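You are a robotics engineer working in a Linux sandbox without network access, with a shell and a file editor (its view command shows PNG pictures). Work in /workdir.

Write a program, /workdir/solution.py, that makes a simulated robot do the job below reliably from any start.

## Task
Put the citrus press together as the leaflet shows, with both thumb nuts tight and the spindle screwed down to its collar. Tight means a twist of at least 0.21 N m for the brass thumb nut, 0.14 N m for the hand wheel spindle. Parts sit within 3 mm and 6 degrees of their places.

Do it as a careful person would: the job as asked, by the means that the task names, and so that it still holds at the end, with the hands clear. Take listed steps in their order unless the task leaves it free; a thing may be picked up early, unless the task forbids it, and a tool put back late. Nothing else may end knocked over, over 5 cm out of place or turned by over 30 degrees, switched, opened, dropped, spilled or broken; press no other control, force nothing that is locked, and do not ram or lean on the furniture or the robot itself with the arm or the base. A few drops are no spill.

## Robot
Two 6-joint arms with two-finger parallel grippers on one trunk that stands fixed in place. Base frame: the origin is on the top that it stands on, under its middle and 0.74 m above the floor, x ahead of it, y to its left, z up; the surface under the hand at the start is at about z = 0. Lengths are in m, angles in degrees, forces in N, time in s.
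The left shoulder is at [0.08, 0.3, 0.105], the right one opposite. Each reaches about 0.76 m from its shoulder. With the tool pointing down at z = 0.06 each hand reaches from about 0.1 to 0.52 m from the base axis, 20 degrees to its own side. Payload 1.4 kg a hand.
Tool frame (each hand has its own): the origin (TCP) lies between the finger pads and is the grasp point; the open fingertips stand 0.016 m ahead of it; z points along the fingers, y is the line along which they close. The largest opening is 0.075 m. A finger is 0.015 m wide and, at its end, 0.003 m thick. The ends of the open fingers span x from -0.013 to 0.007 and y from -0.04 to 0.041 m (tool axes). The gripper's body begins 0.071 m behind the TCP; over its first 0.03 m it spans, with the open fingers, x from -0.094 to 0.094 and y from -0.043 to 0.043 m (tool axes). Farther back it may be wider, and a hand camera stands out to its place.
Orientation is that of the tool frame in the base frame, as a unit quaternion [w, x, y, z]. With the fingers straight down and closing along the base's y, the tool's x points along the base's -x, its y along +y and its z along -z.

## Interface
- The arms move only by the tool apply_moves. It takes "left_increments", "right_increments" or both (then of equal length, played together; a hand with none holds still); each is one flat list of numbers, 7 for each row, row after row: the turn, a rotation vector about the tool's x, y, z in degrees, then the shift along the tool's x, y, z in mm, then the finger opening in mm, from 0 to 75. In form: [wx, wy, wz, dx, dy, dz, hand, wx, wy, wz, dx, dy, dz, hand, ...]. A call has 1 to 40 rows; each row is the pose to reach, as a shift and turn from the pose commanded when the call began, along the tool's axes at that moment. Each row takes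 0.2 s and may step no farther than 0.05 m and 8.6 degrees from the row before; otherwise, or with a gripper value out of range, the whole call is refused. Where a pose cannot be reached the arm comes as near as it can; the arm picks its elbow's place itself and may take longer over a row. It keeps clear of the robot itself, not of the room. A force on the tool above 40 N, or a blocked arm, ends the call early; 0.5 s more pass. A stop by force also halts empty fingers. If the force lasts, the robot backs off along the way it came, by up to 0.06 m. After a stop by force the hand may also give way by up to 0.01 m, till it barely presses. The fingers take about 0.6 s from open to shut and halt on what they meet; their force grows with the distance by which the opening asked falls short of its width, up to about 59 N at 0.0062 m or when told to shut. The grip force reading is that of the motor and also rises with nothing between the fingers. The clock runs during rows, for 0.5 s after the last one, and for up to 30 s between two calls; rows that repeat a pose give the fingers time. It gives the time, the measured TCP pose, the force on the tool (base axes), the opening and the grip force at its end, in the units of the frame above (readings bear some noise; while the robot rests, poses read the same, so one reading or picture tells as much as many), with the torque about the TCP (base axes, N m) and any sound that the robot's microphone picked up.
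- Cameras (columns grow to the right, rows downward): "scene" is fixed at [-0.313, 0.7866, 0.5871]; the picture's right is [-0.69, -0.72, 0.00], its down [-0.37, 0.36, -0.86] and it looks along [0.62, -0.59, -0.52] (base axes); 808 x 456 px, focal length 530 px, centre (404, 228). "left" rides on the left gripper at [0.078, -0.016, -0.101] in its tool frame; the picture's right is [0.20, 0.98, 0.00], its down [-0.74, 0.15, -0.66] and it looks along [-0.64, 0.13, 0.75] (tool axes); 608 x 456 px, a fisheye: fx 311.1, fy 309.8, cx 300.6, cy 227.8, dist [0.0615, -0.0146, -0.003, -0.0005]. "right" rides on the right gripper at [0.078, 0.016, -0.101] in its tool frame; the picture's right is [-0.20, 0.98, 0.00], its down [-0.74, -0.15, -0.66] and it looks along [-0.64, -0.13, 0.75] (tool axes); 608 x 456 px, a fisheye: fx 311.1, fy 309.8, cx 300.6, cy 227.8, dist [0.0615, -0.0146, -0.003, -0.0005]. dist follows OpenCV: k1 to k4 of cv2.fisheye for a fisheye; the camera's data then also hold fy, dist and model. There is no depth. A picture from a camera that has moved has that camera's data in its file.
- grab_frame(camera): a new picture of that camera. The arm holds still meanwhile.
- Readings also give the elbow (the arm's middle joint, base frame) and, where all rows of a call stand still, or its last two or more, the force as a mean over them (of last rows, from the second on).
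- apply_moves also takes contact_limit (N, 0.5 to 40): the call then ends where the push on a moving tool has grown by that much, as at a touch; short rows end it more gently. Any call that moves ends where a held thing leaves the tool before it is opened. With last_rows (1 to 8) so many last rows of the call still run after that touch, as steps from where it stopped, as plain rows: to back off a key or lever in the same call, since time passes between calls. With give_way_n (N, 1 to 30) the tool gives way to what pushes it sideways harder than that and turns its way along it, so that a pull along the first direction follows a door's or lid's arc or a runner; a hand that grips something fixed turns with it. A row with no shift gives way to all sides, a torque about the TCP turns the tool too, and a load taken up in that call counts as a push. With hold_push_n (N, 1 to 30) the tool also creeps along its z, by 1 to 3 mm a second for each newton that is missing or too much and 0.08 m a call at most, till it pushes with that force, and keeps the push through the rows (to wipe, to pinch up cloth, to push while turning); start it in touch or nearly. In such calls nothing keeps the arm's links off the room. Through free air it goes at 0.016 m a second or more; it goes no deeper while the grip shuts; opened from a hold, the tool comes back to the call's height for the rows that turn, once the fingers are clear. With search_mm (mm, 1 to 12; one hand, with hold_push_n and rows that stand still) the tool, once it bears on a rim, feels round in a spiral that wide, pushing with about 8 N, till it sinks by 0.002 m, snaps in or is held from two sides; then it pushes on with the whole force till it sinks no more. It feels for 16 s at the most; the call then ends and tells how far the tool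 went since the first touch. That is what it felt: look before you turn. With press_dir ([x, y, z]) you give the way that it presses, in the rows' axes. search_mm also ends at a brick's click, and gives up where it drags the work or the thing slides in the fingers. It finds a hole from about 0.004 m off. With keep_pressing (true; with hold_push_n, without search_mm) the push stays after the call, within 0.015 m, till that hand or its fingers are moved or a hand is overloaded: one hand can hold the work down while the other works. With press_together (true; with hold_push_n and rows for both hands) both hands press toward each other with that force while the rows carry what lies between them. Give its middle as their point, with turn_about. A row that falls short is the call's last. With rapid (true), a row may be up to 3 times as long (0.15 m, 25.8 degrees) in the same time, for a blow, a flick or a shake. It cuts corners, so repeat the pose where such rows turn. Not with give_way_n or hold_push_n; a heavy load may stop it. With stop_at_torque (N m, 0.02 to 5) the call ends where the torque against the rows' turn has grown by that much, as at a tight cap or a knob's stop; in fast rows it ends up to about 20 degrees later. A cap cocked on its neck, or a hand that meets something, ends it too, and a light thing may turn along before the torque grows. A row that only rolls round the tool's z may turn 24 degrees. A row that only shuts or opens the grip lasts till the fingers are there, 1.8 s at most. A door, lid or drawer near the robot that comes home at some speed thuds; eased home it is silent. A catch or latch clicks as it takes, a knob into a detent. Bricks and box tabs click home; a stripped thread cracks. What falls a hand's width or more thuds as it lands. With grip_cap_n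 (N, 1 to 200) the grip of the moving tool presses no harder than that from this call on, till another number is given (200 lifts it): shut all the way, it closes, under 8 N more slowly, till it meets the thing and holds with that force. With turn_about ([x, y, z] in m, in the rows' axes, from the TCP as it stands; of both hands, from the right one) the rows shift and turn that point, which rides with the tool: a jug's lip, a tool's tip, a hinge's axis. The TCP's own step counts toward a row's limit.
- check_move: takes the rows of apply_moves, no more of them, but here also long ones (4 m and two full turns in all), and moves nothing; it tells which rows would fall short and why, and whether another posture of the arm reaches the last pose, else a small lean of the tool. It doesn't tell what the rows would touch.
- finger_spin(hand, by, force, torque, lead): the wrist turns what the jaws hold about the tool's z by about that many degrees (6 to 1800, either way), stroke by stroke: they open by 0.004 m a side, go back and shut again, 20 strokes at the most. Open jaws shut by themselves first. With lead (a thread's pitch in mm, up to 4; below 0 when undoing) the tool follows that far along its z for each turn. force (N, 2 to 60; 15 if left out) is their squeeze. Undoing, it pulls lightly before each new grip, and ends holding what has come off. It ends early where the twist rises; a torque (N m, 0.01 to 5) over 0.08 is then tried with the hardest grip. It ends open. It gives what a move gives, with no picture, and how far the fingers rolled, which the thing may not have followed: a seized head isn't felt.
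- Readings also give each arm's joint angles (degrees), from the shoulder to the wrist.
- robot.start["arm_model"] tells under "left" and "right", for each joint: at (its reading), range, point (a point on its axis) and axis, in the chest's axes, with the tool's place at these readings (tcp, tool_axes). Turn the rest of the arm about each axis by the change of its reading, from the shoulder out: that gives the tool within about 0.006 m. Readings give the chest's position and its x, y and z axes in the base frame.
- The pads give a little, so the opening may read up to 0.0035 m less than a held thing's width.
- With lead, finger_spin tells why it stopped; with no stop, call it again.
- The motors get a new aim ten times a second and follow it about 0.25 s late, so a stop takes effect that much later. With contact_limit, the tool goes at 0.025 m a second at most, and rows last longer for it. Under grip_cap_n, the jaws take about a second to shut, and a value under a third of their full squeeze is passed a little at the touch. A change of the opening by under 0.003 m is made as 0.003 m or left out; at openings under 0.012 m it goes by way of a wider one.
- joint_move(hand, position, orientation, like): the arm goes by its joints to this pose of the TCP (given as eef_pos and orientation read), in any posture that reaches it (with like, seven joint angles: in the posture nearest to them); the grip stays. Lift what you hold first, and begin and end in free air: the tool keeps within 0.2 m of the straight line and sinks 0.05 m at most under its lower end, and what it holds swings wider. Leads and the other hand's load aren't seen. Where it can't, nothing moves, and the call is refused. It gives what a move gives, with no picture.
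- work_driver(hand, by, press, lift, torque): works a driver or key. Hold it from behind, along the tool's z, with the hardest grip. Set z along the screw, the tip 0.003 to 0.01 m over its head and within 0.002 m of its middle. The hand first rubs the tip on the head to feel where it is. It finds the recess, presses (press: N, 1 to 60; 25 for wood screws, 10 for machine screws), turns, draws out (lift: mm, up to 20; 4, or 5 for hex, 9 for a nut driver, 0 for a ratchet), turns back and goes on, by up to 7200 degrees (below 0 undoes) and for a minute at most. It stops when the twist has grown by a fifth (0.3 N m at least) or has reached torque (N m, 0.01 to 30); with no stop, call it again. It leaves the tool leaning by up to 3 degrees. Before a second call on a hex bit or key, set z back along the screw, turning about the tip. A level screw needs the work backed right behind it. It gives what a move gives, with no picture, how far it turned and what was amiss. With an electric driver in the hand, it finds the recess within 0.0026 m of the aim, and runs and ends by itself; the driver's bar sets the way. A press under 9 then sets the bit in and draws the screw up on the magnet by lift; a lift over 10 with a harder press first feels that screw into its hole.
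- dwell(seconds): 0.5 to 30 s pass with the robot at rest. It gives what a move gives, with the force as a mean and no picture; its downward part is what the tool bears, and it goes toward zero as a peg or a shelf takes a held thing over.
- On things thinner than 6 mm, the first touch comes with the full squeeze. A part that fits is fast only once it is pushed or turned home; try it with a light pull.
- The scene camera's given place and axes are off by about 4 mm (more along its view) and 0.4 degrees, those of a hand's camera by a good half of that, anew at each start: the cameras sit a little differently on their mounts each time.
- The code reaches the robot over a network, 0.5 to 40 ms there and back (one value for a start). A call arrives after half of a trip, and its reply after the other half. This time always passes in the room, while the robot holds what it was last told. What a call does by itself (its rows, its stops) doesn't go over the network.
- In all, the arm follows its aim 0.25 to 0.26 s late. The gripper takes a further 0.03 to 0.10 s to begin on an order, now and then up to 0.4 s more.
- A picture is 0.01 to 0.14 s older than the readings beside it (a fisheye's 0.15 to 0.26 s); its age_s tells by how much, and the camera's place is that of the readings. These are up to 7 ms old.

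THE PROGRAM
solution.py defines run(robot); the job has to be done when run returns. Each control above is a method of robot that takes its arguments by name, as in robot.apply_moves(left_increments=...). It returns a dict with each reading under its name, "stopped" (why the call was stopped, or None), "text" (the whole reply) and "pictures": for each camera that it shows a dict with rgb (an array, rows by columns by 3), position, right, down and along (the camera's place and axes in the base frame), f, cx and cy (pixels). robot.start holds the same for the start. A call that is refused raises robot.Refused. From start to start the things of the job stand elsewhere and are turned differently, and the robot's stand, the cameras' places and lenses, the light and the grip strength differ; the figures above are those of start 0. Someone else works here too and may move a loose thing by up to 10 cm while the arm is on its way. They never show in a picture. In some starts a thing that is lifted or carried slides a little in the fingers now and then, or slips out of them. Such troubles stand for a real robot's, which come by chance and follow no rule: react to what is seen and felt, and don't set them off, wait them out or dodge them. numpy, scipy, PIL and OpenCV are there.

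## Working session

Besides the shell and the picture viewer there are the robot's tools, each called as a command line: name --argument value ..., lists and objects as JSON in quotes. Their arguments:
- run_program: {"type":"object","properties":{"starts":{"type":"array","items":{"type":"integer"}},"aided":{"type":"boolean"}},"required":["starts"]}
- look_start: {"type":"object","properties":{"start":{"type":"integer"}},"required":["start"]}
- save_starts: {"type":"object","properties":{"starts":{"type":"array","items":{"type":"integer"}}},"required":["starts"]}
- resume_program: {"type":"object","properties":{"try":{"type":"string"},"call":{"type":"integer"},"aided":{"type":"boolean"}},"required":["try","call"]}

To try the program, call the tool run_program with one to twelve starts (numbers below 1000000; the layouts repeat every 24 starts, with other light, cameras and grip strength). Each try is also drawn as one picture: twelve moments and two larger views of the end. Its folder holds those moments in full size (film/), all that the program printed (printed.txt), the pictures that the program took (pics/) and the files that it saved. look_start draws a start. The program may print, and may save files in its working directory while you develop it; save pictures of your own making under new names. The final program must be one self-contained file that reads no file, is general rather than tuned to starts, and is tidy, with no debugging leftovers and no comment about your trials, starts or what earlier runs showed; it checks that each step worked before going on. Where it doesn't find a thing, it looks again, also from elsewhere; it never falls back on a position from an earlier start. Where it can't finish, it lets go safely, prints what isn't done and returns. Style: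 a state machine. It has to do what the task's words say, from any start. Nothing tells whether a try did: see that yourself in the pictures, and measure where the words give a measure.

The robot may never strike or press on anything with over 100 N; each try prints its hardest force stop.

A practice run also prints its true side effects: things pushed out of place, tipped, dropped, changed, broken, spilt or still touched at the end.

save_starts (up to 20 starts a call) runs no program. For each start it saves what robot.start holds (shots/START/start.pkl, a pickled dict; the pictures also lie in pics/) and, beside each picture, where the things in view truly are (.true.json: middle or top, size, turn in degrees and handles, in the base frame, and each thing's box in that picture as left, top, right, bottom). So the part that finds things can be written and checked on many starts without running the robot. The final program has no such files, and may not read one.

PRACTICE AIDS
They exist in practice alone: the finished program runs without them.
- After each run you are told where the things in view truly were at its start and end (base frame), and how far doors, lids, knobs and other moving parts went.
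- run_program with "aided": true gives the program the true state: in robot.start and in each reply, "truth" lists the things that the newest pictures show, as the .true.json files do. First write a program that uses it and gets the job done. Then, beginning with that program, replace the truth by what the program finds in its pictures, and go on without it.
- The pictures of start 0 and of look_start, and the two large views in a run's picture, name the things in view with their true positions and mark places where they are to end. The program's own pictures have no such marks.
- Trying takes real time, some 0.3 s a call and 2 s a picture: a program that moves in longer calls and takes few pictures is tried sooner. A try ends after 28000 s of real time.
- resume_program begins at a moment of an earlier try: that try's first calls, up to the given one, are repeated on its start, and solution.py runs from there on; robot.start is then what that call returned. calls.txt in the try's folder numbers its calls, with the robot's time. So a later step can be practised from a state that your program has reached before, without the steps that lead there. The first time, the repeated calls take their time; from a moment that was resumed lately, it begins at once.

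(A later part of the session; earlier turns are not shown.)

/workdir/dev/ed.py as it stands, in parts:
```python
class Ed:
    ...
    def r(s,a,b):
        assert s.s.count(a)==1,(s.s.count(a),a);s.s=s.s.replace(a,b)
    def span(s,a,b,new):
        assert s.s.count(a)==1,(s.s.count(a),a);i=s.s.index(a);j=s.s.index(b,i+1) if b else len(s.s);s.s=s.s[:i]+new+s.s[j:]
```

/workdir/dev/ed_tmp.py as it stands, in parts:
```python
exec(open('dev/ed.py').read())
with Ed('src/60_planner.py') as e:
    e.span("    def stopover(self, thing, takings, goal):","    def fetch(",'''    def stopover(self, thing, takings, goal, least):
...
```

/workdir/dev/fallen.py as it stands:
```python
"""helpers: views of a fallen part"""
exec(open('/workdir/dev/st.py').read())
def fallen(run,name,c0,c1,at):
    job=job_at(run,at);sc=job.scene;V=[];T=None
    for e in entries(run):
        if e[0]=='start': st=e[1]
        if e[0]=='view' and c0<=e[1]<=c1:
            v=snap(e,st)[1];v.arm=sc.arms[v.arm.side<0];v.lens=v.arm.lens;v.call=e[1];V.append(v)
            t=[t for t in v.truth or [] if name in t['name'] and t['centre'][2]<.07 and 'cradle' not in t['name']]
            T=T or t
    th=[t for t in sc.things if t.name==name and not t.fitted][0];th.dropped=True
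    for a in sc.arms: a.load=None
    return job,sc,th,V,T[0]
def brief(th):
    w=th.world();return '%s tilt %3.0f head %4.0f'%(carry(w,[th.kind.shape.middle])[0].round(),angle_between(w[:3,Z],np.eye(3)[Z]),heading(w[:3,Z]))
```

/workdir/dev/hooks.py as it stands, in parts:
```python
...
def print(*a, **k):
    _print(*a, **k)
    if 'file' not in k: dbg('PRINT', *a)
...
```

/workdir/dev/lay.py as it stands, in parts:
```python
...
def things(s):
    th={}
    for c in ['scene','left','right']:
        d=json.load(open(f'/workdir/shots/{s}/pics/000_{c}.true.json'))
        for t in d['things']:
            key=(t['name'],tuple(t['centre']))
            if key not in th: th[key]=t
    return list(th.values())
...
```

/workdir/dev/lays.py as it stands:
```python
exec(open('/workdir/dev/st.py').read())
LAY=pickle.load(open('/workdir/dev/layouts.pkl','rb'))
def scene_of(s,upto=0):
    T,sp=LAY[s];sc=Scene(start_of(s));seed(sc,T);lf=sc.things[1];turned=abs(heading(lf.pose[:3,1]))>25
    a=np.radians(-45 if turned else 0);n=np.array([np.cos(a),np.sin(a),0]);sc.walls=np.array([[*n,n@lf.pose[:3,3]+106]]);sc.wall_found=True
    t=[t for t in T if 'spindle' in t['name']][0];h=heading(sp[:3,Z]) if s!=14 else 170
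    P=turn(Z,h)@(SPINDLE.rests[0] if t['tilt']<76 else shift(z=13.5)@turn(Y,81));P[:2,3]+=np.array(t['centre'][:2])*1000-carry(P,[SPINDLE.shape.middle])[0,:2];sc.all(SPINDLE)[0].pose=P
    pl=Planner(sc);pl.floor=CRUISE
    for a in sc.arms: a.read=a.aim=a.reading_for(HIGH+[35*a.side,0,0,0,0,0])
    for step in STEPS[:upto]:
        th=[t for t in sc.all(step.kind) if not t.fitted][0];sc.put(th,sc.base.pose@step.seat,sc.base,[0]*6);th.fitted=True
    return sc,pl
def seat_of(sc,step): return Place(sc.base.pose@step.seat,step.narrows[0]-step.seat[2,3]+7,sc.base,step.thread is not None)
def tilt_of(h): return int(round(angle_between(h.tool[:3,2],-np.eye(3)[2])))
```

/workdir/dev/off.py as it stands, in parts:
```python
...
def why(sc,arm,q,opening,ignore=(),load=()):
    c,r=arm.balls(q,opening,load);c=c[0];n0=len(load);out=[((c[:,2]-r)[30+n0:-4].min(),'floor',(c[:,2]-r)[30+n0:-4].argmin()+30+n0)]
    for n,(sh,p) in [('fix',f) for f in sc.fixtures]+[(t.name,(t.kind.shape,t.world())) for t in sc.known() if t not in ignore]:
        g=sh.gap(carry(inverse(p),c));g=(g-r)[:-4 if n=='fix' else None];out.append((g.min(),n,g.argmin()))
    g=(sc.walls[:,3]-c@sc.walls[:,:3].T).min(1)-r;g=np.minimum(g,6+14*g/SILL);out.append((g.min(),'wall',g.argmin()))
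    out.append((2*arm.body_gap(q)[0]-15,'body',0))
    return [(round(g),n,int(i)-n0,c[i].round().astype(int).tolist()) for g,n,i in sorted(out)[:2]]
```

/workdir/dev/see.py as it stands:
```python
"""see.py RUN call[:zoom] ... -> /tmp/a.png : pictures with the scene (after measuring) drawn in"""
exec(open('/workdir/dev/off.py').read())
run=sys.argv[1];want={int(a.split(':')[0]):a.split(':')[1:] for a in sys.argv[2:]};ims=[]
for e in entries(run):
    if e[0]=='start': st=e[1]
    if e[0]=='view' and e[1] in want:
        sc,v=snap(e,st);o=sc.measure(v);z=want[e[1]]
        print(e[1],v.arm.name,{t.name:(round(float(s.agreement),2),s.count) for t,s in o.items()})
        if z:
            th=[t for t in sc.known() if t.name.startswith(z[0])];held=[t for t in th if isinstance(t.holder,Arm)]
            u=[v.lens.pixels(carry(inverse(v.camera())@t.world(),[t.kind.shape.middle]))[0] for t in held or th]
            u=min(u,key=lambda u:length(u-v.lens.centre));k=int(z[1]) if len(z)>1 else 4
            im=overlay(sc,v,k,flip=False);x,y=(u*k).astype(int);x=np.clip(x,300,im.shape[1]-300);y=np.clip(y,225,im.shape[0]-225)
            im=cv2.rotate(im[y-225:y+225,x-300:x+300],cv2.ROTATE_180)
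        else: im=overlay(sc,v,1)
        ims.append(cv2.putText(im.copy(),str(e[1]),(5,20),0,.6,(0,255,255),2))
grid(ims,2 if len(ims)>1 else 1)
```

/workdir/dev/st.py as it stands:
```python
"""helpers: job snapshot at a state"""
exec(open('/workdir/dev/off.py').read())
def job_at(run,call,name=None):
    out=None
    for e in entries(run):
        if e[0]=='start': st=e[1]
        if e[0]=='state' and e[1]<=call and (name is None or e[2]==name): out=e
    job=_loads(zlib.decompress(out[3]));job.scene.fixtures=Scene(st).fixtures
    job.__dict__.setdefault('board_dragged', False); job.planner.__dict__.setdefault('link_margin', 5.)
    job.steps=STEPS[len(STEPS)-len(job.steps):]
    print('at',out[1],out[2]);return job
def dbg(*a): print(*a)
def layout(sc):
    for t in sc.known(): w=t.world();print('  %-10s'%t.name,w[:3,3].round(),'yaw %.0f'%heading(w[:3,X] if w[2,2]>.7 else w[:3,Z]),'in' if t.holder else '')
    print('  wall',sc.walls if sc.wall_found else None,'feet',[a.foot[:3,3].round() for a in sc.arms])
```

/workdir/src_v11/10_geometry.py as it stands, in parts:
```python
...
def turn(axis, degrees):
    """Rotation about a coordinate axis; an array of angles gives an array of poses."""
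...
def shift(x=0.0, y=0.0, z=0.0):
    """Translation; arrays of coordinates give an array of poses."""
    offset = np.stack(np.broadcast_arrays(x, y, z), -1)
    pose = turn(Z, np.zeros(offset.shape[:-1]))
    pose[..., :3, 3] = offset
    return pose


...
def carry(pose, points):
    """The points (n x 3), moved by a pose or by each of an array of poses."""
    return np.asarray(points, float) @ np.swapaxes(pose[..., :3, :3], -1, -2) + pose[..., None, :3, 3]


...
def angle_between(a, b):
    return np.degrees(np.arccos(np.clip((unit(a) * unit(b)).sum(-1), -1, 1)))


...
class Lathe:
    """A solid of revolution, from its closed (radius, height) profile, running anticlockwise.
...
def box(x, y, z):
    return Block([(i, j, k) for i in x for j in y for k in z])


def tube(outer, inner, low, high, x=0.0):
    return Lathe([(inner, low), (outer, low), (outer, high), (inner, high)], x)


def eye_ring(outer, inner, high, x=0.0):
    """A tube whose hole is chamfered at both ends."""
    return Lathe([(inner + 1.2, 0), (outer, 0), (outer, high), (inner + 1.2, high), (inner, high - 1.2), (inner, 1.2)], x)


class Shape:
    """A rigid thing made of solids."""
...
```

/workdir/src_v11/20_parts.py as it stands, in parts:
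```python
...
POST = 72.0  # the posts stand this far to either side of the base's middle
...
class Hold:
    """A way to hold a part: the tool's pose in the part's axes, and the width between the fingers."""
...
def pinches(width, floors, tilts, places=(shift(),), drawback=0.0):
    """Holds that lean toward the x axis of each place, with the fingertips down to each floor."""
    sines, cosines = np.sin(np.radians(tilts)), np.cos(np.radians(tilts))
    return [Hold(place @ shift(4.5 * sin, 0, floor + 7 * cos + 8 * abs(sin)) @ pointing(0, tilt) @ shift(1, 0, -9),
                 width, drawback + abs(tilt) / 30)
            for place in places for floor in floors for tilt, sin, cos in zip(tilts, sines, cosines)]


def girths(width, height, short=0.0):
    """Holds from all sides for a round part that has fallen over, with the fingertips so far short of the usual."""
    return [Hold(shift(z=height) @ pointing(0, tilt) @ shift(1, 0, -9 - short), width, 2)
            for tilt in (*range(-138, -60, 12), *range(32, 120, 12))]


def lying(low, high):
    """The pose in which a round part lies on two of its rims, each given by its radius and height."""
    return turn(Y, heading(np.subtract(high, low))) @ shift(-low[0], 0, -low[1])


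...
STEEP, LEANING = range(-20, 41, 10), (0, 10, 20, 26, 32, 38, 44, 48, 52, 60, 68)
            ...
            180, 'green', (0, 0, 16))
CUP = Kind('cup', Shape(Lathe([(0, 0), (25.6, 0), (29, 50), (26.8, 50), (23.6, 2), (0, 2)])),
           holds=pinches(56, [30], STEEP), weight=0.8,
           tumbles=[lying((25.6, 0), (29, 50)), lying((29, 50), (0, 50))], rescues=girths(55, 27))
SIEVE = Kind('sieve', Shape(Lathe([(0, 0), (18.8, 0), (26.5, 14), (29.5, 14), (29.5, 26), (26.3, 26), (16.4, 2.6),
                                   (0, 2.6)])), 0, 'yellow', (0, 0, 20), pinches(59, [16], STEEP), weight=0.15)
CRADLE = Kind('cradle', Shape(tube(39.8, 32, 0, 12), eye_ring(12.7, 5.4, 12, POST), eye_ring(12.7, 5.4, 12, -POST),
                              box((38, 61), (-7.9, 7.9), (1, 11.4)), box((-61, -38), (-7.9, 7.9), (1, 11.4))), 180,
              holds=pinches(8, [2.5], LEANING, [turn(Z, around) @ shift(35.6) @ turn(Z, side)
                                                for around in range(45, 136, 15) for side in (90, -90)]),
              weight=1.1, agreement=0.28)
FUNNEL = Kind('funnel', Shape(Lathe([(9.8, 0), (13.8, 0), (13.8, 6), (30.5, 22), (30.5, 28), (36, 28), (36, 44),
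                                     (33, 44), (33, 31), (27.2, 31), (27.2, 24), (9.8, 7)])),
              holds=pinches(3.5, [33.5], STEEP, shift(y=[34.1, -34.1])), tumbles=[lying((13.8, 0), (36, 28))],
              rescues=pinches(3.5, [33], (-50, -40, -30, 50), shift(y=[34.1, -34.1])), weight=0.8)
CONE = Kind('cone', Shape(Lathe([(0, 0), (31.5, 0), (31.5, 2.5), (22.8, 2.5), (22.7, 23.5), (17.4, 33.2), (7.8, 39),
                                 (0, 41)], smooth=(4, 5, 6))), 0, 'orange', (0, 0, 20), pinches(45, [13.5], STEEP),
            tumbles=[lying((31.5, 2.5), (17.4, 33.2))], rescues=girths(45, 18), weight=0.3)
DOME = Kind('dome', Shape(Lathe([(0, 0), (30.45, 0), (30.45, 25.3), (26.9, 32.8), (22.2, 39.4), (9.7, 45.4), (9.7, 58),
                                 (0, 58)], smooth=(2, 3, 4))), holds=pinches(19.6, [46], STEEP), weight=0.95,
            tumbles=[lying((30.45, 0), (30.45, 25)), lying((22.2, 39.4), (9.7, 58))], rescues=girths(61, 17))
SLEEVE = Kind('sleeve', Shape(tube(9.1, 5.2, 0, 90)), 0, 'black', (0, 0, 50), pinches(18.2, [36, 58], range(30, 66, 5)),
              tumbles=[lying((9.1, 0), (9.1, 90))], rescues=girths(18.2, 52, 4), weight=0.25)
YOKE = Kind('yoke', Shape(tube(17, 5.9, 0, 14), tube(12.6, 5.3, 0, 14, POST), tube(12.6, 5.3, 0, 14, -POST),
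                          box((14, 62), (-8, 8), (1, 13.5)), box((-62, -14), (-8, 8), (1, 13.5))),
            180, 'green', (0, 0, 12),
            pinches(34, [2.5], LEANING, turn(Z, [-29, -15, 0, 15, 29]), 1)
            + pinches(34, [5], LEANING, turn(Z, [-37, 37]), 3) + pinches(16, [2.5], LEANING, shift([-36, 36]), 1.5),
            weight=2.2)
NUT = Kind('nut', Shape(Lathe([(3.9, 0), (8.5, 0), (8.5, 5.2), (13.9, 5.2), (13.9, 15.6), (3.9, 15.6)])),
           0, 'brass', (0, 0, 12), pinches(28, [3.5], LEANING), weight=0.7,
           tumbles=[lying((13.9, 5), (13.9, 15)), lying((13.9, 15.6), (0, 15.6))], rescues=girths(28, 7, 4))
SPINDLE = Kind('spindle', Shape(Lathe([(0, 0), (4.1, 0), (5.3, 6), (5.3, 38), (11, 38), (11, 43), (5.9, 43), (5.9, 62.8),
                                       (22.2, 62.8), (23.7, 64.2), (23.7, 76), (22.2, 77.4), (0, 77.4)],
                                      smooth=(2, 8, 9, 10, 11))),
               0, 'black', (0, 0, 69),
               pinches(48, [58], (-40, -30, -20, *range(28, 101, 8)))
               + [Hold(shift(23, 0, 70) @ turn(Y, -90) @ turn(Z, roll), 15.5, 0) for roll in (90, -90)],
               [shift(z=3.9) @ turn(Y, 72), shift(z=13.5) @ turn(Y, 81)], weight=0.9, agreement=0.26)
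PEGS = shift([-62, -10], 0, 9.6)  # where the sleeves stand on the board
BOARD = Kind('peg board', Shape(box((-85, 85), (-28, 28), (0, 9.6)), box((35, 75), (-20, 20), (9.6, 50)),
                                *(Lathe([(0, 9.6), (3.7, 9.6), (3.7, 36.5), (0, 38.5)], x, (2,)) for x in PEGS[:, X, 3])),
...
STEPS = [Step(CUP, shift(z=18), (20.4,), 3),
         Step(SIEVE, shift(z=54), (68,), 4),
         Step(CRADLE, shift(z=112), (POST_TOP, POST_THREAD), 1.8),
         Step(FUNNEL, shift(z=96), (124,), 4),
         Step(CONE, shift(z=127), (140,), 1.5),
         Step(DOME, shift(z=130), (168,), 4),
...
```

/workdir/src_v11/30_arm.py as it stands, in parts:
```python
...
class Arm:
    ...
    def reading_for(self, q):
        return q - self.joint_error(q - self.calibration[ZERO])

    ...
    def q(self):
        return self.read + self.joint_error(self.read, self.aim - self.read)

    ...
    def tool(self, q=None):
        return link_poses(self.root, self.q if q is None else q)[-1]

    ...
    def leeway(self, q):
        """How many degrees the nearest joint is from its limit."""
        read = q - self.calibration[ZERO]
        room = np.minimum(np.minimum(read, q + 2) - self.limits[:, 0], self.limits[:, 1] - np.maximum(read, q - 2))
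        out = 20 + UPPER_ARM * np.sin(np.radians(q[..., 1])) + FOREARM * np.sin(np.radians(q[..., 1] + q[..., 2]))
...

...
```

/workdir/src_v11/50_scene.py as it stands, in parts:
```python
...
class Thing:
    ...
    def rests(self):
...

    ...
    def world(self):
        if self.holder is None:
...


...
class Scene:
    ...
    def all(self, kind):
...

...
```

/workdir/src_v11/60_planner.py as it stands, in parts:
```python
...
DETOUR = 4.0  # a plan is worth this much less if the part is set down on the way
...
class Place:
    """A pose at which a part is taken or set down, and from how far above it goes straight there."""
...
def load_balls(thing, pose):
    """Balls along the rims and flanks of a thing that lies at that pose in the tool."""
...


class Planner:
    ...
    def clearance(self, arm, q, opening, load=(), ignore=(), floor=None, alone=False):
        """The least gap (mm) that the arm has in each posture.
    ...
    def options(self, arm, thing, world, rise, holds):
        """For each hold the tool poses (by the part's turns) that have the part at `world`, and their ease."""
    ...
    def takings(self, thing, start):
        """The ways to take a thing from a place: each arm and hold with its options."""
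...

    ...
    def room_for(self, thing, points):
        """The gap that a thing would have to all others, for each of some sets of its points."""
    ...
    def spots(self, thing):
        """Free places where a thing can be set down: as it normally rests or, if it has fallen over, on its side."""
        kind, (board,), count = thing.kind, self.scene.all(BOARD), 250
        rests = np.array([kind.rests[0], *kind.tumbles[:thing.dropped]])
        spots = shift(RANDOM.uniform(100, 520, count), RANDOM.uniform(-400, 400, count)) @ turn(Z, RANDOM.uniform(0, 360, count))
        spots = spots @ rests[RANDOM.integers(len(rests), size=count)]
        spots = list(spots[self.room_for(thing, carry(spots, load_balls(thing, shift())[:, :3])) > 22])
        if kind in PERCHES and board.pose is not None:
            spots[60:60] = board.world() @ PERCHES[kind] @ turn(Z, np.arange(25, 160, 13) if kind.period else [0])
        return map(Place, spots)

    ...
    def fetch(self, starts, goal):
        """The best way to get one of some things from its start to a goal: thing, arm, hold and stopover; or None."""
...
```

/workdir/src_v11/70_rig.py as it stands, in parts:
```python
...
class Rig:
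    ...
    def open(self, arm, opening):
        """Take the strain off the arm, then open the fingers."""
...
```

```bash
cd /workdir; cat > /tmp/t5.py <<'EOF'
exec(open('/workdir/dev/fallen.py').read())
for c,n in ((279,'reach'),(287,'recover'),(289,'reach'),(295,'finish')):
    job=job_at('022_start64',c,n);sc=job.scene;pl=job.planner;arm=sc.arms[1];th=[t for t in sc.all(SLEEVE) if not t.fitted][0]
    print(brief(th),'tool',arm.tool()[:3,3].round(),arm.tool()[:3,2],'q',arm.q.round(),'open',arm.opening,'clear',pl.clearance(arm,arm.q,arm.opening),pl.clearance(arm,arm.q,arm.opening,floor=48),why(sc,arm,arm.q,arm.opening))
layout(sc)
job=job_at('022_start67',187,'recover');sc=job.scene;arm=sc.arms[1];print(arm.q,arm.leeway(arm.q),arm.tool()[:3,3],job.planner.clearance(arm,arm.q,arm.opening))
EOF
python3 /tmp/t5.py;  python3 dev/see.py 022_start64 282 285 287 279
```

```text
at 279 reach
[-103. -183.    9.] tilt  90 head   90 tool [ 330. -367.  178.] [ 0.46 -0.48 -0.75] q [  15.  -25.  129.   54.  -35. -101.] open 74.80000000000001 clear [30.] [30.] [(45, 'fix', 50, [12, -315, 373]), (56, 'wall', 15, [370, -362, 181])]
at 287 recover
[-125. -152.    9.] tilt  86 head   91 tool [-111. -157.   96.] [ 0.13 -0.18 -0.98] q [132.   8. 104.  79.   2.  42.] open 38.1 clear [1.81] [1.81] [(7, 'fix', 45, [-143, -73, 322]), (45, 'sleeve', 50, [-5, -226, 389])]
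at 289 reach
[-125. -152.    9.] tilt  86 head   91 tool [-134. -150.  108.] [ 0.13 -0.17 -0.98] q [134.  12.  97.  83.   2.  44.] open 38.1 clear [19.64] [19.64] [(25, 'fix', 46, [-136, -98, 350]), (45, 'sleeve', 50, [-19, -217, 388])]
at 295 finish
[-125. -152.    9.] tilt  86 head   91 tool [-134. -150.  108.] [ 0.12 -0.17 -0.98] q [135.  12.  97.  83.   2.  44.] open 38.1 clear [28.68] [28.68] [(25, 'fix', 46, [-136, -98, 351]), (45, 'sleeve', 50, [-19, -217, 388])]
  base       [378.  22.   1.] yaw 6 
  leaflet    [585. 368.   0.] yaw -90 
  peg board  [ 355. -223.   -0.] yaw -90 
  yoke       [438. 284.  -0.] yaw 85 
  sieve      [378.  22.  54.] yaw -107 in
  cone       [378.  22. 128.] yaw 43 in
  nut        [236. -35.  -0.] yaw -0 
  nut        [512. -77.  -0.] yaw 0 
  sleeve     [-125. -197.    6.] yaw 91 
  sleeve     [449.  30. 124.] yaw -84 in
  spindle    [ 367. -160.   14.] yaw -10 
  cradle     [379.  22. 112.] yaw 6 in
  funnel     [379.  23.  96.] yaw 88 in
  cup        [377.  21.  19.] yaw -69 in
  dome       [377.  21. 131.] yaw 21 in
  wall [[  1.  -0.   0. 691.]] feet [array([ 60., 300.,  -0.]), array([  60., -300.,   -0.])]
at 187 recover
[ 39.84  -0.33 116.5   85.21  12.56  29.93] 3.2382117981917418 [ 139.53 -161.72  112.24] [1.71]
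279 right {'peg board': (0.5, 171)}
282 right {'base': (0.54, 206), 'yoke': (0.45, 65), 'sieve': (0.44, 35), 'nut': (0.55, 40), 'sleeve': (0.02, 91), 'cradle': (0.43, 40), 'funnel': (0.3, 32), 'cup': (0.56, 14)}
285 right {'base': (0.61, 111), 'yoke': (0.6, 84), 'nut': (0.49, 40), 'sleeve': (0.3, 160)}
287 right {'base': (0.52, 190), 'yoke': (0.47, 73), 'sieve': (0.51, 31), 'nut': (0.57, 39), 'sleeve': (0.3, 92), 'cradle': (0.48, 35), 'funnel': (0.32, 23), 'cup': (0.5, 15)}
```

View /tmp/a.png

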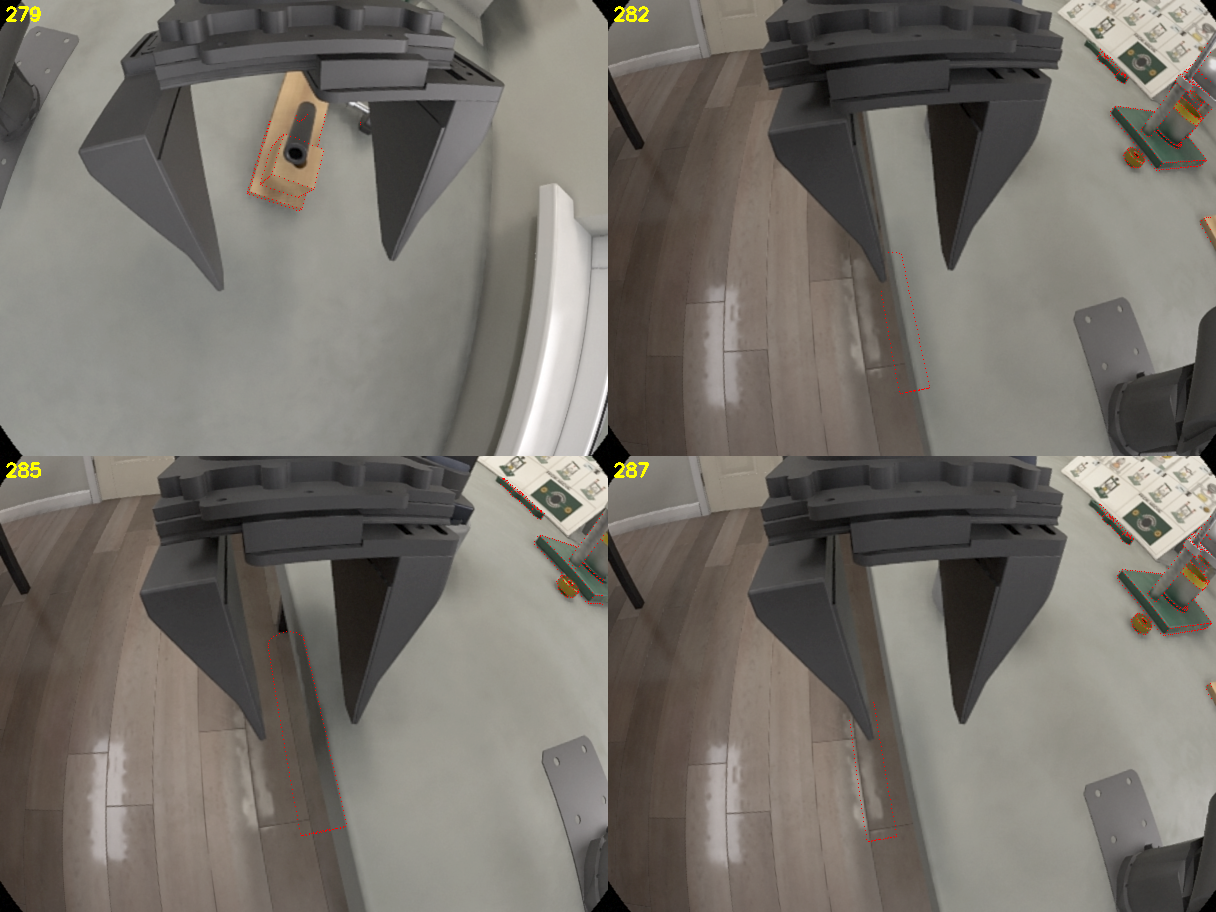

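```bash
cd /workdir; sed -i 's/\.dropped\b/.astray/g' src/*.py; python3 - <<'EOF'
exec(open('dev/ed.py').read())
with Ed('src/20_parts.py') as e:
    e.r('''@dataclass(eq=False)
class Kind:''','''def upended(height):
    """The pose of a part of that height that stands on its head."""
    return shift(z=height) @ turn(Y, 180)


@dataclass(eq=False)
class Kind:''')
    e.r('''    tumbles: list = ()  # how else it may lie after a fall
    rescues: list = ()  # the further holds that are needed then
''','''    tumbles: list = ()  # how else it may lie after a fall; it is laid down in the first way to be turned over
    rescues: list = ()  # further holds for then, or for when it is hard to get at
''')
    e.r('''STEEP, LEANING = range(-20, 41, 10), (0, 10, 20, 26, 32, 38, 44, 48, 52, 60, 68)
''','''STEEP, LEANING = range(-20, 41, 10), (0, 10, 20, 26, 32, 38, 44, 48, 52, 60, 68)
SLANTED = (-40, -30, 44, 52, 60, 68)
''')
    e.r('''           tumbles=[lying((25.6, 0), (29, 50)), lying((29, 50), (0, 50))], rescues=girths(55, 27))''',
        '''           tumbles=[lying((25.6, 0), (29, 50)), upended(50)],
           rescues=girths(55, 27) + pinches(3, [39], range(-10, 51, 12), shift(y=[27.4, -27.4])))''')
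    e.r('''                                   (0, 2.6)])), 0, 'yellow', (0, 0, 20), pinches(59, [16], STEEP), weight=0.15)''',
        '''                                   (0, 2.6)])), 0, 'yellow', (0, 0, 20), pinches(59, [16], STEEP),
             tumbles=[lying((29.5, 14), (29.5, 26)), upended(26)], weight=0.15,
             rescues=pinches(59, [15], SLANTED) + pinches(59, [3], SLANTED, [upended(26)])
             + pinches(4, [19], (0, 15, 30), shift(y=[27.5, -27.5])))''')
    e.r('''              holds=pinches(3.5, [33.5], STEEP, shift(y=[34.1, -34.1])), tumbles=[lying((13.8, 0), (36, 28))],
              rescues=pinches(3.5, [33], (-50, -40, -30, 50), shift(y=[34.1, -34.1])), weight=0.8)''',
        '''              holds=pinches(3.5, [33.5], STEEP, shift(y=[34.1, -34.1])), weight=0.8,
              tumbles=[lying((36, 28), (36, 44)), lying((13.8, 0), (36, 28)), upended(44)],
              rescues=pinches(3.5, [33], (-50, -40, -30, 50, 60), shift(y=[34.1, -34.1]))
              + pinches(27.6, [37], SLANTED, [upended(44)]))''')
    e.r('''            tumbles=[lying((30.45, 0), (30.45, 25)), lying((22.2, 39.4), (9.7, 58))], rescues=girths(61, 17))''',
        '''            tumbles=[lying((22.2, 39.4), (9.7, 58))], rescues=girths(61, 17) + pinches(19.6, [45.5], (50, 60, 68, 76)))''')
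    e.r('''              tumbles=[lying((9.1, 0), (9.1, 90))], rescues=girths(18.2, 52, 4), weight=0.25)''',
        '''              tumbles=[shift(z=low) @ turn(Y, tilt) for low, tilt in ((9.1, 90), (12, 83), (20, 58))],
              rescues=girths(18.2, 52, 4), weight=0.25)''')
    e.r('''            weight=2.2)
NUT''','''            rescues=pinches(34, [2.5], (-40, -30, -20), turn(Z, [-29, 0, 29]), 2)
            + pinches(25.2, [2.5], (0, 20, 34, 48), shift(-POST) @ turn(Z, [-30, 0, 30]), 6), weight=2.2)
NUT''')
    e.r('''           tumbles=[lying((13.9, 5), (13.9, 15)), lying((13.9, 15.6), (0, 15.6))], rescues=girths(28, 7, 4))''',
        '''           tumbles=[lying((13.9, 5), (13.9, 15)), upended(15.6)],
           rescues=girths(28, 10, 4) + pinches(28, [2.5], SLANTED, [upended(15.6)]))''')
    e.r('''               [shift(z=3.9) @ turn(Y, 72), shift(z=13.5) @ turn(Y, 81)], weight=0.9, agreement=0.26)''',
        '''               [shift(z=3.9) @ turn(Y, 72), shift(z=13.5) @ turn(Y, 81)],
               rescues=pinches(48, [58], (108, 116, -100, -108, -116)), weight=0.9, agreement=0.26)''')
with Ed('src/50_scene.py') as e:
    e.r("    dropped: bool = False  # it may lie any way up\n","    astray: bool = False  # it may lie any way up, or be hard to get at\n    misfits: int = 0  # how often it was found not to sit on its seat\n")
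EOF
grep -n "dropped" src/*.py; cat > dev/mctumble.py <<'EOF'
"""mctumble.py N names: is there a plan for a part that has fallen over?"""
exec(open('/workdir/dev/lays.py').read())
N=int(sys.argv[1]);rng=np.random.default_rng(1)
for name in sys.argv[2:]:
    name,*which=name.split(':');n=[i for i,s in enumerate(STEPS) if s.kind.name==name][0];kind=STEPS[n].kind
    for k,rest in enumerate(kind.tumbles):
        if which and str(k) not in which: continue
        out=[];t0=time.time()
        for s in rng.permutation(24)[:N]:
            sc,pl=scene_of(s,n);th=[t for t in sc.all(kind) if not t.fitted][0];th.astray=True
            for a in sc.arms: a.read=a.aim=a.reading_for(a.aside)
            for _ in range(200):
                d,a=rng.uniform(20,100),rng.uniform(0,2*np.pi);p=shift(th.pose[0,3]+d*np.cos(a),th.pose[1,3]+d*np.sin(a))@turn(Z,rng.uniform(0,360))@rest
                if pl.room_for(th,carry(p[None],load_balls(th,shift())[:,:3]))[0]>2: break
            th.pose=p;r=pl.fetch({th:Place(p)},seat_of(sc,STEPS[n]))
            if r: out.append('%s%d%s'%(r[1].name[0],tilt_of(r[2]),'>%d'%angle_between(r[3].world[:3,Z],np.eye(3)[Z]) if r[3] else ''))
            else: out.append('NONE(L%d,%d,%d,tk%d)'%(s,*p[:2,3],len(pl.takings(th,Place(p)))))
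        print(name,'%.0f'%angle_between(rest[:3,Z],np.eye(3)[Z]),'%.0fs'%(time.time()-t0),*out,flush=True)
EOF
export OMP_NUM_THREADS=1 OPENBLAS_NUM_THREADS=1; time (timeout 500 python3 dev/mctumble.py 12 cup sieve funnel > /tmp/m0.txt 2>&1 & timeout 500 python3 dev/mctumble.py 12 cone dome nut sleeve:0 > /tmp/m1.txt 2>&1; wait); cat /tmp/m0.txt /tmp/m1.txt
```

```text
src/90_job.py:581:        dropped, arm.load = arm.load, None
src/90_job.py:582:        if dropped:
src/90_job.py:587:        thing.astray, self.errand = thing.astray or bool(dropped), None
src/90_job.py:588:        return self.lose([thing]) if dropped else self.choose
cup 86 13s l80>86 l56 r102>86 l104>86 l56 l50 l92>86 l50 l50 l104>86 l104>86 r38>0
cup 180 7s NONE(L14,156,354,tk0) l126>86 l126>86 r126>86 r126>86 l126>86 r126>86 r126>86 NONE(L1,147,320,tk0) r126>86 NONE(L11,147,476,tk1) NONE(L12,142,447,tk1)
sieve 90 4s l40>90 l68 l40 NONE(L1,126,169,tk0) l60 NONE(L18,396,208,tk0) l68 l68 l112>90 l60 l60 l40>0
sieve 180 9s l136>90 l140>90 r136>90 r140>90 l136>90 r136>90 l140>90 l140>90 r136>90 r136>90 r136>90 l140>90
funnel 90 5s l60 r60 l112>90 r60 r140>90 l40 l50 l140>90 l60 l60 r50>0 l40
funnel 52 2s r30 l40 l30 l40 l60 l40 l30 r40 r20 l50 l50 r30
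funnel 180 9s r128>90 r120>90 r140>90 l140>90 l140>90 r128>90 r140>90 r120>90 r140>90 r120>90 l140>90 l120>90
cone 115 89s NONE(L1,157,81,tk13) NONE(L21,269,-274,tk11) NONE(L7,95,140,tk5) NONE(L17,600,-70,tk3) NONE(L16,435,-332,tk8) NONE(L23,163,-246,tk4) NONE(L22,172,-49,tk20) NONE(L15,227,61,tk14) NONE(L20,285,-213,tk12) NONE(L11,141,0,tk6) NONE(L2,66,-71,tk6) NONE(L12,348,-65,tk9)
dome 124 96s NONE(L20,418,-126,tk14) NONE(L7,352,-370,tk10) NONE(L12,460,-220,tk7) NONE(L6,298,8,tk11) NONE(L9,168,-57,tk10) NONE(L18,382,-169,tk9) NONE(L5,390,-31,tk13) NONE(L23,417,-191,tk17) NONE(L1,330,-302,tk10) NONE(L10,218,-444,tk11) NONE(L17,190,12,tk12) NONE(L3,251,-528,tk10)
nut 90 5s r104>90 l68 l66>90 r92 l92>90 r104 r104 r104 r66>90 l80 r92 l128>90
nut 180 22s NONE(L6,223,-192,tk6) NONE(L5,22,-115,tk6) NONE(L17,351,87,tk6) NONE(L20,274,61,tk6) NONE(L18,238,-196,tk5) NONE(L16,274,-89,tk6) NONE(L3,323,-404,tk3) NONE(L1,362,-96,tk6) NONE(L8,188,-39,tk6) NONE(L23,394,-138,tk6) NONE(L11,308,-53,tk6) NONE(L15,312,198,tk6)
sleeve 90 2s r104 NONE(L10,349,-297,tk0) r92 NONE(L8,409,-15,tk0) r104 NONE(L11,581,160,tk0) NONE(L18,532,21,tk0) l66 l92 r92 r66 r92
real	3m34.787s
user	4m23.319s
sys	0m0.748s
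```

```bash
cd /workdir; cat > /tmp/t6.py <<'EOF'
exec(open('/workdir/dev/lays.py').read())
sc,pl=scene_of(0,9)
for a in sc.arms: a.read=a.aim=a.reading_for(a.aside)
for t in sc.things[2:]:
    if not t.fitted: t.pose=None
arm=sc.arms[0]
def best(th,rest,holds):
    out=np.full(len(holds),-1.)
    for x,y in ((330,380),(430,330),(230,300)):
        for h in range(0,360,30):
            out=np.maximum(out,pl.options(arm,th,shift(x,y)@turn(Z,h)@rest,72,holds)[1].max(1))
    return out.round().astype(int)
th=sc.all(NUT)[0]
T=(-48,-44,-40,-36,-30,40,44,48,52,56,60)
print(T)
for fl in (2.5,4):
    H=pinches(28,[fl],T,[upended(15.6)])
    print(fl,best(th,NUT.tumbles[1],H),best(th,NUT.tumbles[0],H))
for kind,tips,r in ((CONE,(30,40,50),31.5),(DOME,(25,32,38),30.45)):
    th=sc.all(kind)[0];H=kind.rescues[:15];print([tilt_of(h) for h in H]);print(best(th,kind.tumbles[0],H))
    for t in (0,*tips): print(t,best(th,turn(Y,t)@shift(-r),H))
EOF
python3 /tmp/t6.py
```

```text
(-48, -44, -40, -36, -30, 40, 44, 48, 52, 56, 60)
2.5 [-1 -1 21 27 30 31 30 25 -1 -1 -1] [30 27 -1 -1 -1 -1 -1 -1 21 27 29]
4 [-1 -1 22 27 30 31 30 26 -1 -1 -1] [30 27 -1 -1 -1 -1 -1 -1 21 27 29]
[138, 126, 114, 102, 90, 78, 66, 32, 44, 56, 68, 80, 92, 104, 116]
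[31 31 31 31 31 31 29 -1 -1 -1 -1 30 31 31 31]
0 [-1 -1 -1 -1 -1 -1 -1 31 30 -1 -1 -1 -1 -1 -1]
30 [-1 -1 -1 -1 -1 25 31 31 31 31 31 30 -1 -1 -1]
40 [-1 -1 -1 -1 24 31 31 31 31 31 31 31 30 -1 -1]
50 [-1 -1 -1 22 31 31 31 31 31 31 31 31 31 29 -1]
[138, 126, 114, 102, 90, 78, 66, 32, 44, 56, 68, 80, 92, 104, 116]
[31 31 31 31 31 31 16 -1 -1 -1 -1 29 31 31 31]
0 [-1 -1 -1 -1 -1 -1 -1 31 30 -1 -1 -1 -1 -1 -1]
25 [-1 -1 -1 -1 -1 -1 29 31 31 31 31 23 -1 -1 -1]
32 [-1 -1 -1 -1 -1 27 31 31 31 31 31 31 -1 -1 -1]
38 [-1 -1 -1 -1 -1 30 31 31 31 31 31 31 27 -1 -1]
```

```bash
cd /workdir; python3 - <<'EOF'
exec(open('dev/ed.py').read())
with Ed('src/20_parts.py') as e:
    e.span('def lying(low, high):','@dataclass(eq=False)\nclass Kind:','''def lying(radius, height, tilt):
    """The pose in which a round part is tilted so far, with its rim of that radius and height on the table."""
    return turn(Y, tilt) @ shift(-radius, 0, -height)


''')
    e.r('''    tumbles: list = ()  # how else it may lie after a fall; it is laid down in the first way to be turned over
    rescues: list = ()  # further holds for then, or for when it is hard to get at
''','''    tumbles: list = ()  # how else it may lie after a fall
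    halfway: list = ()  # how it can be let go of on the way from there to upright; it may settle further by itself
    rescues: list = ()  # further holds for that, and for when it is hard to get at
''')
    e.span("CUP = Kind(","PEGS = shift",'''CUP = Kind('cup', Shape(Lathe([(0, 0), (25.6, 0), (29, 50), (26.8, 50), (23.6, 2), (0, 2)])),
           holds=pinches(56, [30], STEEP), weight=0.8,
           tumbles=[lying(25.6, 0, 86.1), lying(0, 50, 180)], halfway=[lying(25.6, 0, 86.1)],
           rescues=girths(55, 27) + pinches(3, [39], range(-10, 51, 12), shift(y=[27.4, -27.4])))
SIEVE = Kind('sieve', Shape(Lathe([(0, 0), (18.8, 0), (26.5, 14), (29.5, 14), (29.5, 26), (26.3, 26), (16.4, 2.6),
                                   (0, 2.6)])), 0, 'yellow', (0, 0, 20), pinches(59, [16], STEEP), weight=0.15,
             tumbles=[lying(29.5, 14, 90), lying(0, 26, 180)], halfway=[lying(29.5, 14, 82)],
             rescues=pinches(59, [15], SLANTED) + pinches(59, [3], SLANTED, [lying(0, 26, 180)])
             + pinches(4, [19], (0, 15, 30), shift(y=[27.5, -27.5])))
CRADLE = Kind('cradle', Shape(tube(39.8, 32, 0, 12), eye_ring(12.7, 5.4, 12, POST), eye_ring(12.7, 5.4, 12, -POST),
                              box((38, 61), (-7.9, 7.9), (1, 11.4)), box((-61, -38), (-7.9, 7.9), (1, 11.4))), 180,
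              holds=pinches(8, [2.5], LEANING, [turn(Z, around) @ shift(35.6) @ turn(Z, side)
                                                for around in range(45, 136, 15) for side in (90, -90)]),
              weight=1.1, agreement=0.28)
FUNNEL = Kind('funnel', Shape(Lathe([(9.8, 0), (13.8, 0), (13.8, 6), (30.5, 22), (30.5, 28), (36, 28), (36, 44),
                                     (33, 44), (33, 31), (27.2, 31), (27.2, 24), (9.8, 7)])),
              holds=pinches(3.5, [33.5], STEEP, shift(y=[34.1, -34.1])), weight=0.8,
              tumbles=[lying(13.8, 0, 51.6), lying(0, 44, 180)], halfway=[lying(36, 28, 88)],
              rescues=pinches(3.5, [33], (-50, -40, -30, 50), shift(y=[34.1, -34.1]))
              + pinches(27.6, [37], SLANTED, [lying(0, 44, 180)]))
CONE = Kind('cone', Shape(Lathe([(0, 0), (31.5, 0), (31.5, 2.5), (22.8, 2.5), (22.7, 23.5), (17.4, 33.2), (7.8, 39),
                                 (0, 41)], smooth=(4, 5, 6))), 0, 'orange', (0, 0, 20), pinches(45, [13.5], STEEP),
            tumbles=[lying(31.5, 2.5, 114.7)], halfway=[lying(31.5, 0, 40)], rescues=girths(45, 18), weight=0.3)
DOME = Kind('dome', Shape(Lathe([(0, 0), (30.45, 0), (30.45, 25.3), (26.9, 32.8), (22.2, 39.4), (9.7, 45.4), (9.7, 58),
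                                 (0, 58)], smooth=(2, 3, 4))), holds=pinches(19.6, [46], STEEP), weight=0.95,
            tumbles=[lying(22.2, 39.4, 123.9)], halfway=[lying(30.45, 0, 34)], rescues=girths(61, 16))
SLEEVE = Kind('sleeve', Shape(tube(9.1, 5.2, 0, 90)), 0, 'black', (0, 0, 50), pinches(18.2, [36, 58], range(30, 66, 5)),
              tumbles=[lying(9.1, 0, 90), shift(z=3) @ lying(9.1, 0, 83), shift(z=12) @ lying(9.1, 0, 58)],
              halfway=[lying(9.1, 0, 90)], rescues=girths(18.2, 48, 4) + girths(18.2, 76, 4), weight=0.25)
YOKE = Kind('yoke', Shape(tube(17, 5.9, 0, 14), tube(12.6, 5.3, 0, 14, POST), tube(12.6, 5.3, 0, 14, -POST),
                          box((14, 62), (-8, 8), (1, 13.5)), box((-62, -14), (-8, 8), (1, 13.5))),
            180, 'green', (0, 0, 12),
            pinches(34, [2.5], LEANING, turn(Z, [-29, -15, 0, 15, 29]), 1)
            + pinches(34, [5], LEANING, turn(Z, [-37, 37]), 3) + pinches(16, [2.5], LEANING, shift([-36, 36]), 1.5),
            rescues=pinches(34, [2.5], (-40, -30, -20), turn(Z, [-29, 0, 29]), 2)
            + pinches(25.2, [2.5], (0, 20, 34, 48), shift(-POST) @ turn(Z, [-30, 0, 30]), 6), weight=2.2)
NUT = Kind('nut', Shape(Lathe([(3.9, 0), (8.5, 0), (8.5, 5.2), (13.9, 5.2), (13.9, 15.6), (3.9, 15.6)])),
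           0, 'brass', (0, 0, 12), pinches(28, [3.5], LEANING), weight=0.7,
           tumbles=[lying(13.9, 5.2, 90), lying(0, 15.6, 180)], halfway=[lying(13.9, 15.6, 98)],
           rescues=girths(28, 10, 4) + pinches(28, [2.5], SLANTED, [lying(0, 15.6, 180)]))
SPINDLE = Kind('spindle', Shape(Lathe([(0, 0), (4.1, 0), (5.3, 6), (5.3, 38), (11, 38), (11, 43), (5.9, 43), (5.9, 62.8),
                                       (22.2, 62.8), (23.7, 64.2), (23.7, 76), (22.2, 77.4), (0, 77.4)],
                                      smooth=(2, 8, 9, 10, 11))),
               0, 'black', (0, 0, 69),
               pinches(48, [58], (-40, -30, -20, *range(28, 101, 8)))
               + [Hold(shift(23, 0, 70) @ turn(Y, -90) @ turn(Z, roll), 15.5, 0) for roll in (90, -90)],
               [shift(z=3.9) @ turn(Y, 72), shift(z=13.5) @ turn(Y, 81)],
               rescues=pinches(48, [58], (108, 116, -100, -108, -116)), weight=0.9, agreement=0.26)
''')
    e.r("SLANTED = (-40, -30, 44, 52, 60, 68)","SLANTED = (-40, -34, 38, 46, 56)")
with Ed('src/60_planner.py') as e:
    e.r("if it has fallen over, on its side.","if it has fallen over, halfway there.")
    e.r("rests = np.array([kind.rests[0], *kind.tumbles[:thing.astray]])","rests = np.array([kind.rests[0], *kind.halfway * (thing.astray and thing.world()[Z, Z] < 0.7)])")
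EOF
export OMP_NUM_THREADS=1 OPENBLAS_NUM_THREADS=1; time (timeout 500 python3 dev/mctumble.py 14 cup:0 sieve:1 funnel sleeve:0 > /tmp/m0.txt 2>&1 & timeout 500 python3 dev/mctumble.py 14 cone dome nut  > /tmp/m1.txt 2>&1; wait); cat /tmp/m0.txt /tmp/m1.txt
```

```text
Traceback (most recent call last):
  File "/workdir/dev/mctumble.py", line 15, in <module>
    th.pose=p;r=pl.fetch({th:Place(p)},seat_of(sc,STEPS[n]))
                ~~~~~~~~^^^^^^^^^^^^^^^^^^^^^^^^^^^^^^^^^^^^
  File "/workdir/src/60_planner.py", line 334, in fetch
    plans += [(plan[0], thing, *plan[1:]) for thing in starts if (plan := self.stopover(thing, takings[thing], goal, direct))]
                                                                          ~~~~~~~~~~~~~^^^^^^^^^^^^^^^^^^^^^^^^^^^^^^^^^^^^^
  File "/workdir/src/60_planner.py", line 318, in stopover
    for tried, spot in enumerate(self.spots(thing) if takings else ()):
                                 ~~~~~~~~~~^^^^^^^
  File "/workdir/src/60_planner.py", line 304, in spots
    rests = np.array([kind.rests[0], *kind.halfway * (thing.astray and thing.world()[Z, Z] < 0.7)])
                                      ~~~~~~~~~~~~~^~~~~~~~~~~~~~~~~~~~~~~~~~~~~~~~~~~~~~~~~~~~~~
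TypeError: can't multiply sequence by non-int of type 'numpy.bool'
Traceback (most recent call last):
  File "/workdir/dev/mctumble.py", line 15, in <module>
    th.pose=p;r=pl.fetch({th:Place(p)},seat_of(sc,STEPS[n]))
                ~~~~~~~~^^^^^^^^^^^^^^^^^^^^^^^^^^^^^^^^^^^^
  File "/workdir/src/60_planner.py", line 334, in fetch
    plans += [(plan[0], thing, *plan[1:]) for thing in starts if (plan := self.stopover(thing, takings[thing], goal, direct))]
                                                                          ~~~~~~~~~~~~~^^^^^^^^^^^^^^^^^^^^^^^^^^^^^^^^^^^^^
  File "/workdir/src/60_planner.py", line 318, in stopover
    for tried, spot in enumerate(self.spots(thing) if takings else ()):
                                 ~~~~~~~~~~^^^^^^^
  File "/workdir/src/60_planner.py", line 304, in spots
    rests = np.array([kind.rests[0], *kind.halfway * (thing.astray and thing.world()[Z, Z] < 0.7)])
                                      ~~~~~~~~~~~~~^~~~~~~~~~~~~~~~~~~~~~~~~~~~~~~~~~~~~~~~~~~~~~
TypeError: can't multiply sequence by non-int of type 'numpy.bool'
real	0m0.753s
user	0m1.342s
sys	0m0.109s
```

```bash
cd /workdir; python3 - <<'EOF'
exec(open('dev/ed.py').read())
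with Ed('src/60_planner.py') as e:
    e.r("*kind.halfway * (thing.astray and thing.world()[Z, Z] < 0.7)])","*(kind.halfway if thing.world()[Z, Z] < 0.7 else ())])")
EOF
export OMP_NUM_THREADS=1 OPENBLAS_NUM_THREADS=1; time (timeout 500 python3 dev/mctumble.py 14 cup:0 sieve:1 funnel sleeve:0 > /tmp/m0.txt 2>&1 & timeout 500 python3 dev/mctumble.py 14 cone dome nut  > /tmp/m1.txt 2>&1; wait); cat /tmp/m0.txt /tmp/m1.txt
```

```text
cup 86 15s l80>86 l56 r102>86 l104>86 l56 l50 l92>86 l50 l50 l104>86 l104>86 r38>0 l102>86 r56
sieve 180 12s l140>82 NONE(L7,197,493,tk4) NONE(L3,148,73,tk7) l140>82 NONE(L23,183,394,tk4) l140>82 r140>82 NONE(L21,148,200,tk5) l140>82 l140>82 l140>82 l140>82 l140>82 NONE(L22,192,375,tk4)
funnel 52 3s l50 l30 l40 r30 l50>0 l40 r40 r50 l40 r40 l40 l30 l40 r40
funnel 180 13s r140>88 r140>88 r124>88 r140>88 l124>88 r140>88 r124>88 l124>88 l124>88 r124>88 r124>88 r140>88 r124>88 r124>88
sleeve 90 5s r56 l92 l92 l66 r104>90 NONE(L11,656,133,tk0) r56 r92 l92 r66 r90>90 l80 r92 r92
cone 115 12s l66>39 r92>39 r90>39 r90>39 r92>40 NONE(L23,163,-246,tk4) r78>39 l80>39 r92>39 NONE(L11,141,0,tk6) r66>39 l78>39 r92>39 NONE(L3,377,-218,tk3)
dome 124 15s r80>34 l66>34 r80>34 l66>34 NONE(L9,96,-52,tk4) NONE(L20,306,-60,tk11) l80>34 NONE(L10,196,-452,tk5) NONE(L0,266,-290,tk5) r78>34 NONE(L5,335,-19,tk6) l78>34 r78>34 r78>34
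nut 90 4s r80 r68 r92 r78>98 l68 r80 r68 r104 l80 r68 r116>98 r104 l68 r68
nut 180 11s r134>98 r134>98 l134>98 r146>98 NONE(L5,4,-215,tk0) l134>98 l134>98 r134>98 l146>98 r146>98 r134>98 r134>98 r134>98 r134>98
real	0m47.912s
user	1m27.760s
sys	0m0.899s
```

```bash
cd /workdir; python3 - <<'EOF'
exec(open('dev/ed.py').read())
with Ed('src/20_parts.py') as e:
    e.r("halfway=[lying(29.5, 14, 82)]","halfway=[lying(29.5, 14, 82), lying(29.5, 26, 94)]")
    e.r("halfway=[lying(31.5, 0, 40)], rescues=girths(45, 18), weight=0.3)","halfway=[lying(31.5, 0, 42), lying(31.5, 0, 85)],\n            rescues=girths(45, 18), weight=0.3)")
    e.r("halfway=[lying(30.45, 0, 34)], rescues=girths(61, 16))","halfway=[lying(30.45, 0, 34), lying(30.45, 0, 85)],\n            rescues=girths(61, 16))")
with Ed('src/60_planner.py') as e:
    e.r("""                found.append((min(first[0], second[0]) - DETOUR, *first[1:], spot))
        return max(found, key=lambda option: option[0], default=None)""","""                found.append((min(first[0], second[0]) - DETOUR, *first[1:], spot))
        return max(found, key=lambda option: option[0] + 15 * option[-1].world[Z, Z], default=None)""")
EOF
export OMP_NUM_THREADS=1 OPENBLAS_NUM_THREADS=1; time (timeout 500 python3 dev/mctumble.py 14 cup:0 sieve:1 funnel:1 > /tmp/m0.txt 2>&1 & timeout 500 python3 dev/mctumble.py 14 cone dome  > /tmp/m1.txt 2>&1; wait); cat /tmp/m0.txt /tmp/m1.txt
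```

```text
cup 86 15s l80>86 l56 r102>86 l104>86 l56 l50 l92>86 l50 l50 l104>86 l104>86 r38>0 l102>86 r56
sieve 180 11s l146>94 l146>94 l134>94 l140>82 l146>94 l146>94 l134>94 r134>94 l140>94 l146>94 r140>94 l146>94 l134>94 l146>94
funnel 180 11s r140>88 l140>88 r140>88 l124>88 l124>88 r140>88 l140>88 l124>88 r140>88 r140>88 r124>88 r124>88 r124>88 r140>88
cone 115 12s l78>42 r92>42 r90>42 r78>42 r92>42 r114>85 l78>42 l92>42 r92>42 r126>85 r66>42 l66>42 r92>42 r116>85
dome 124 19s r80>34 l66>34 r80>34 l66>34 r102>85 r116>85 l66>34 r116>85 r104>85 r78>34 r116>85 l78>34 r78>34 r102>85
real	0m37.286s
user	1m7.363s
sys	0m0.514s
```

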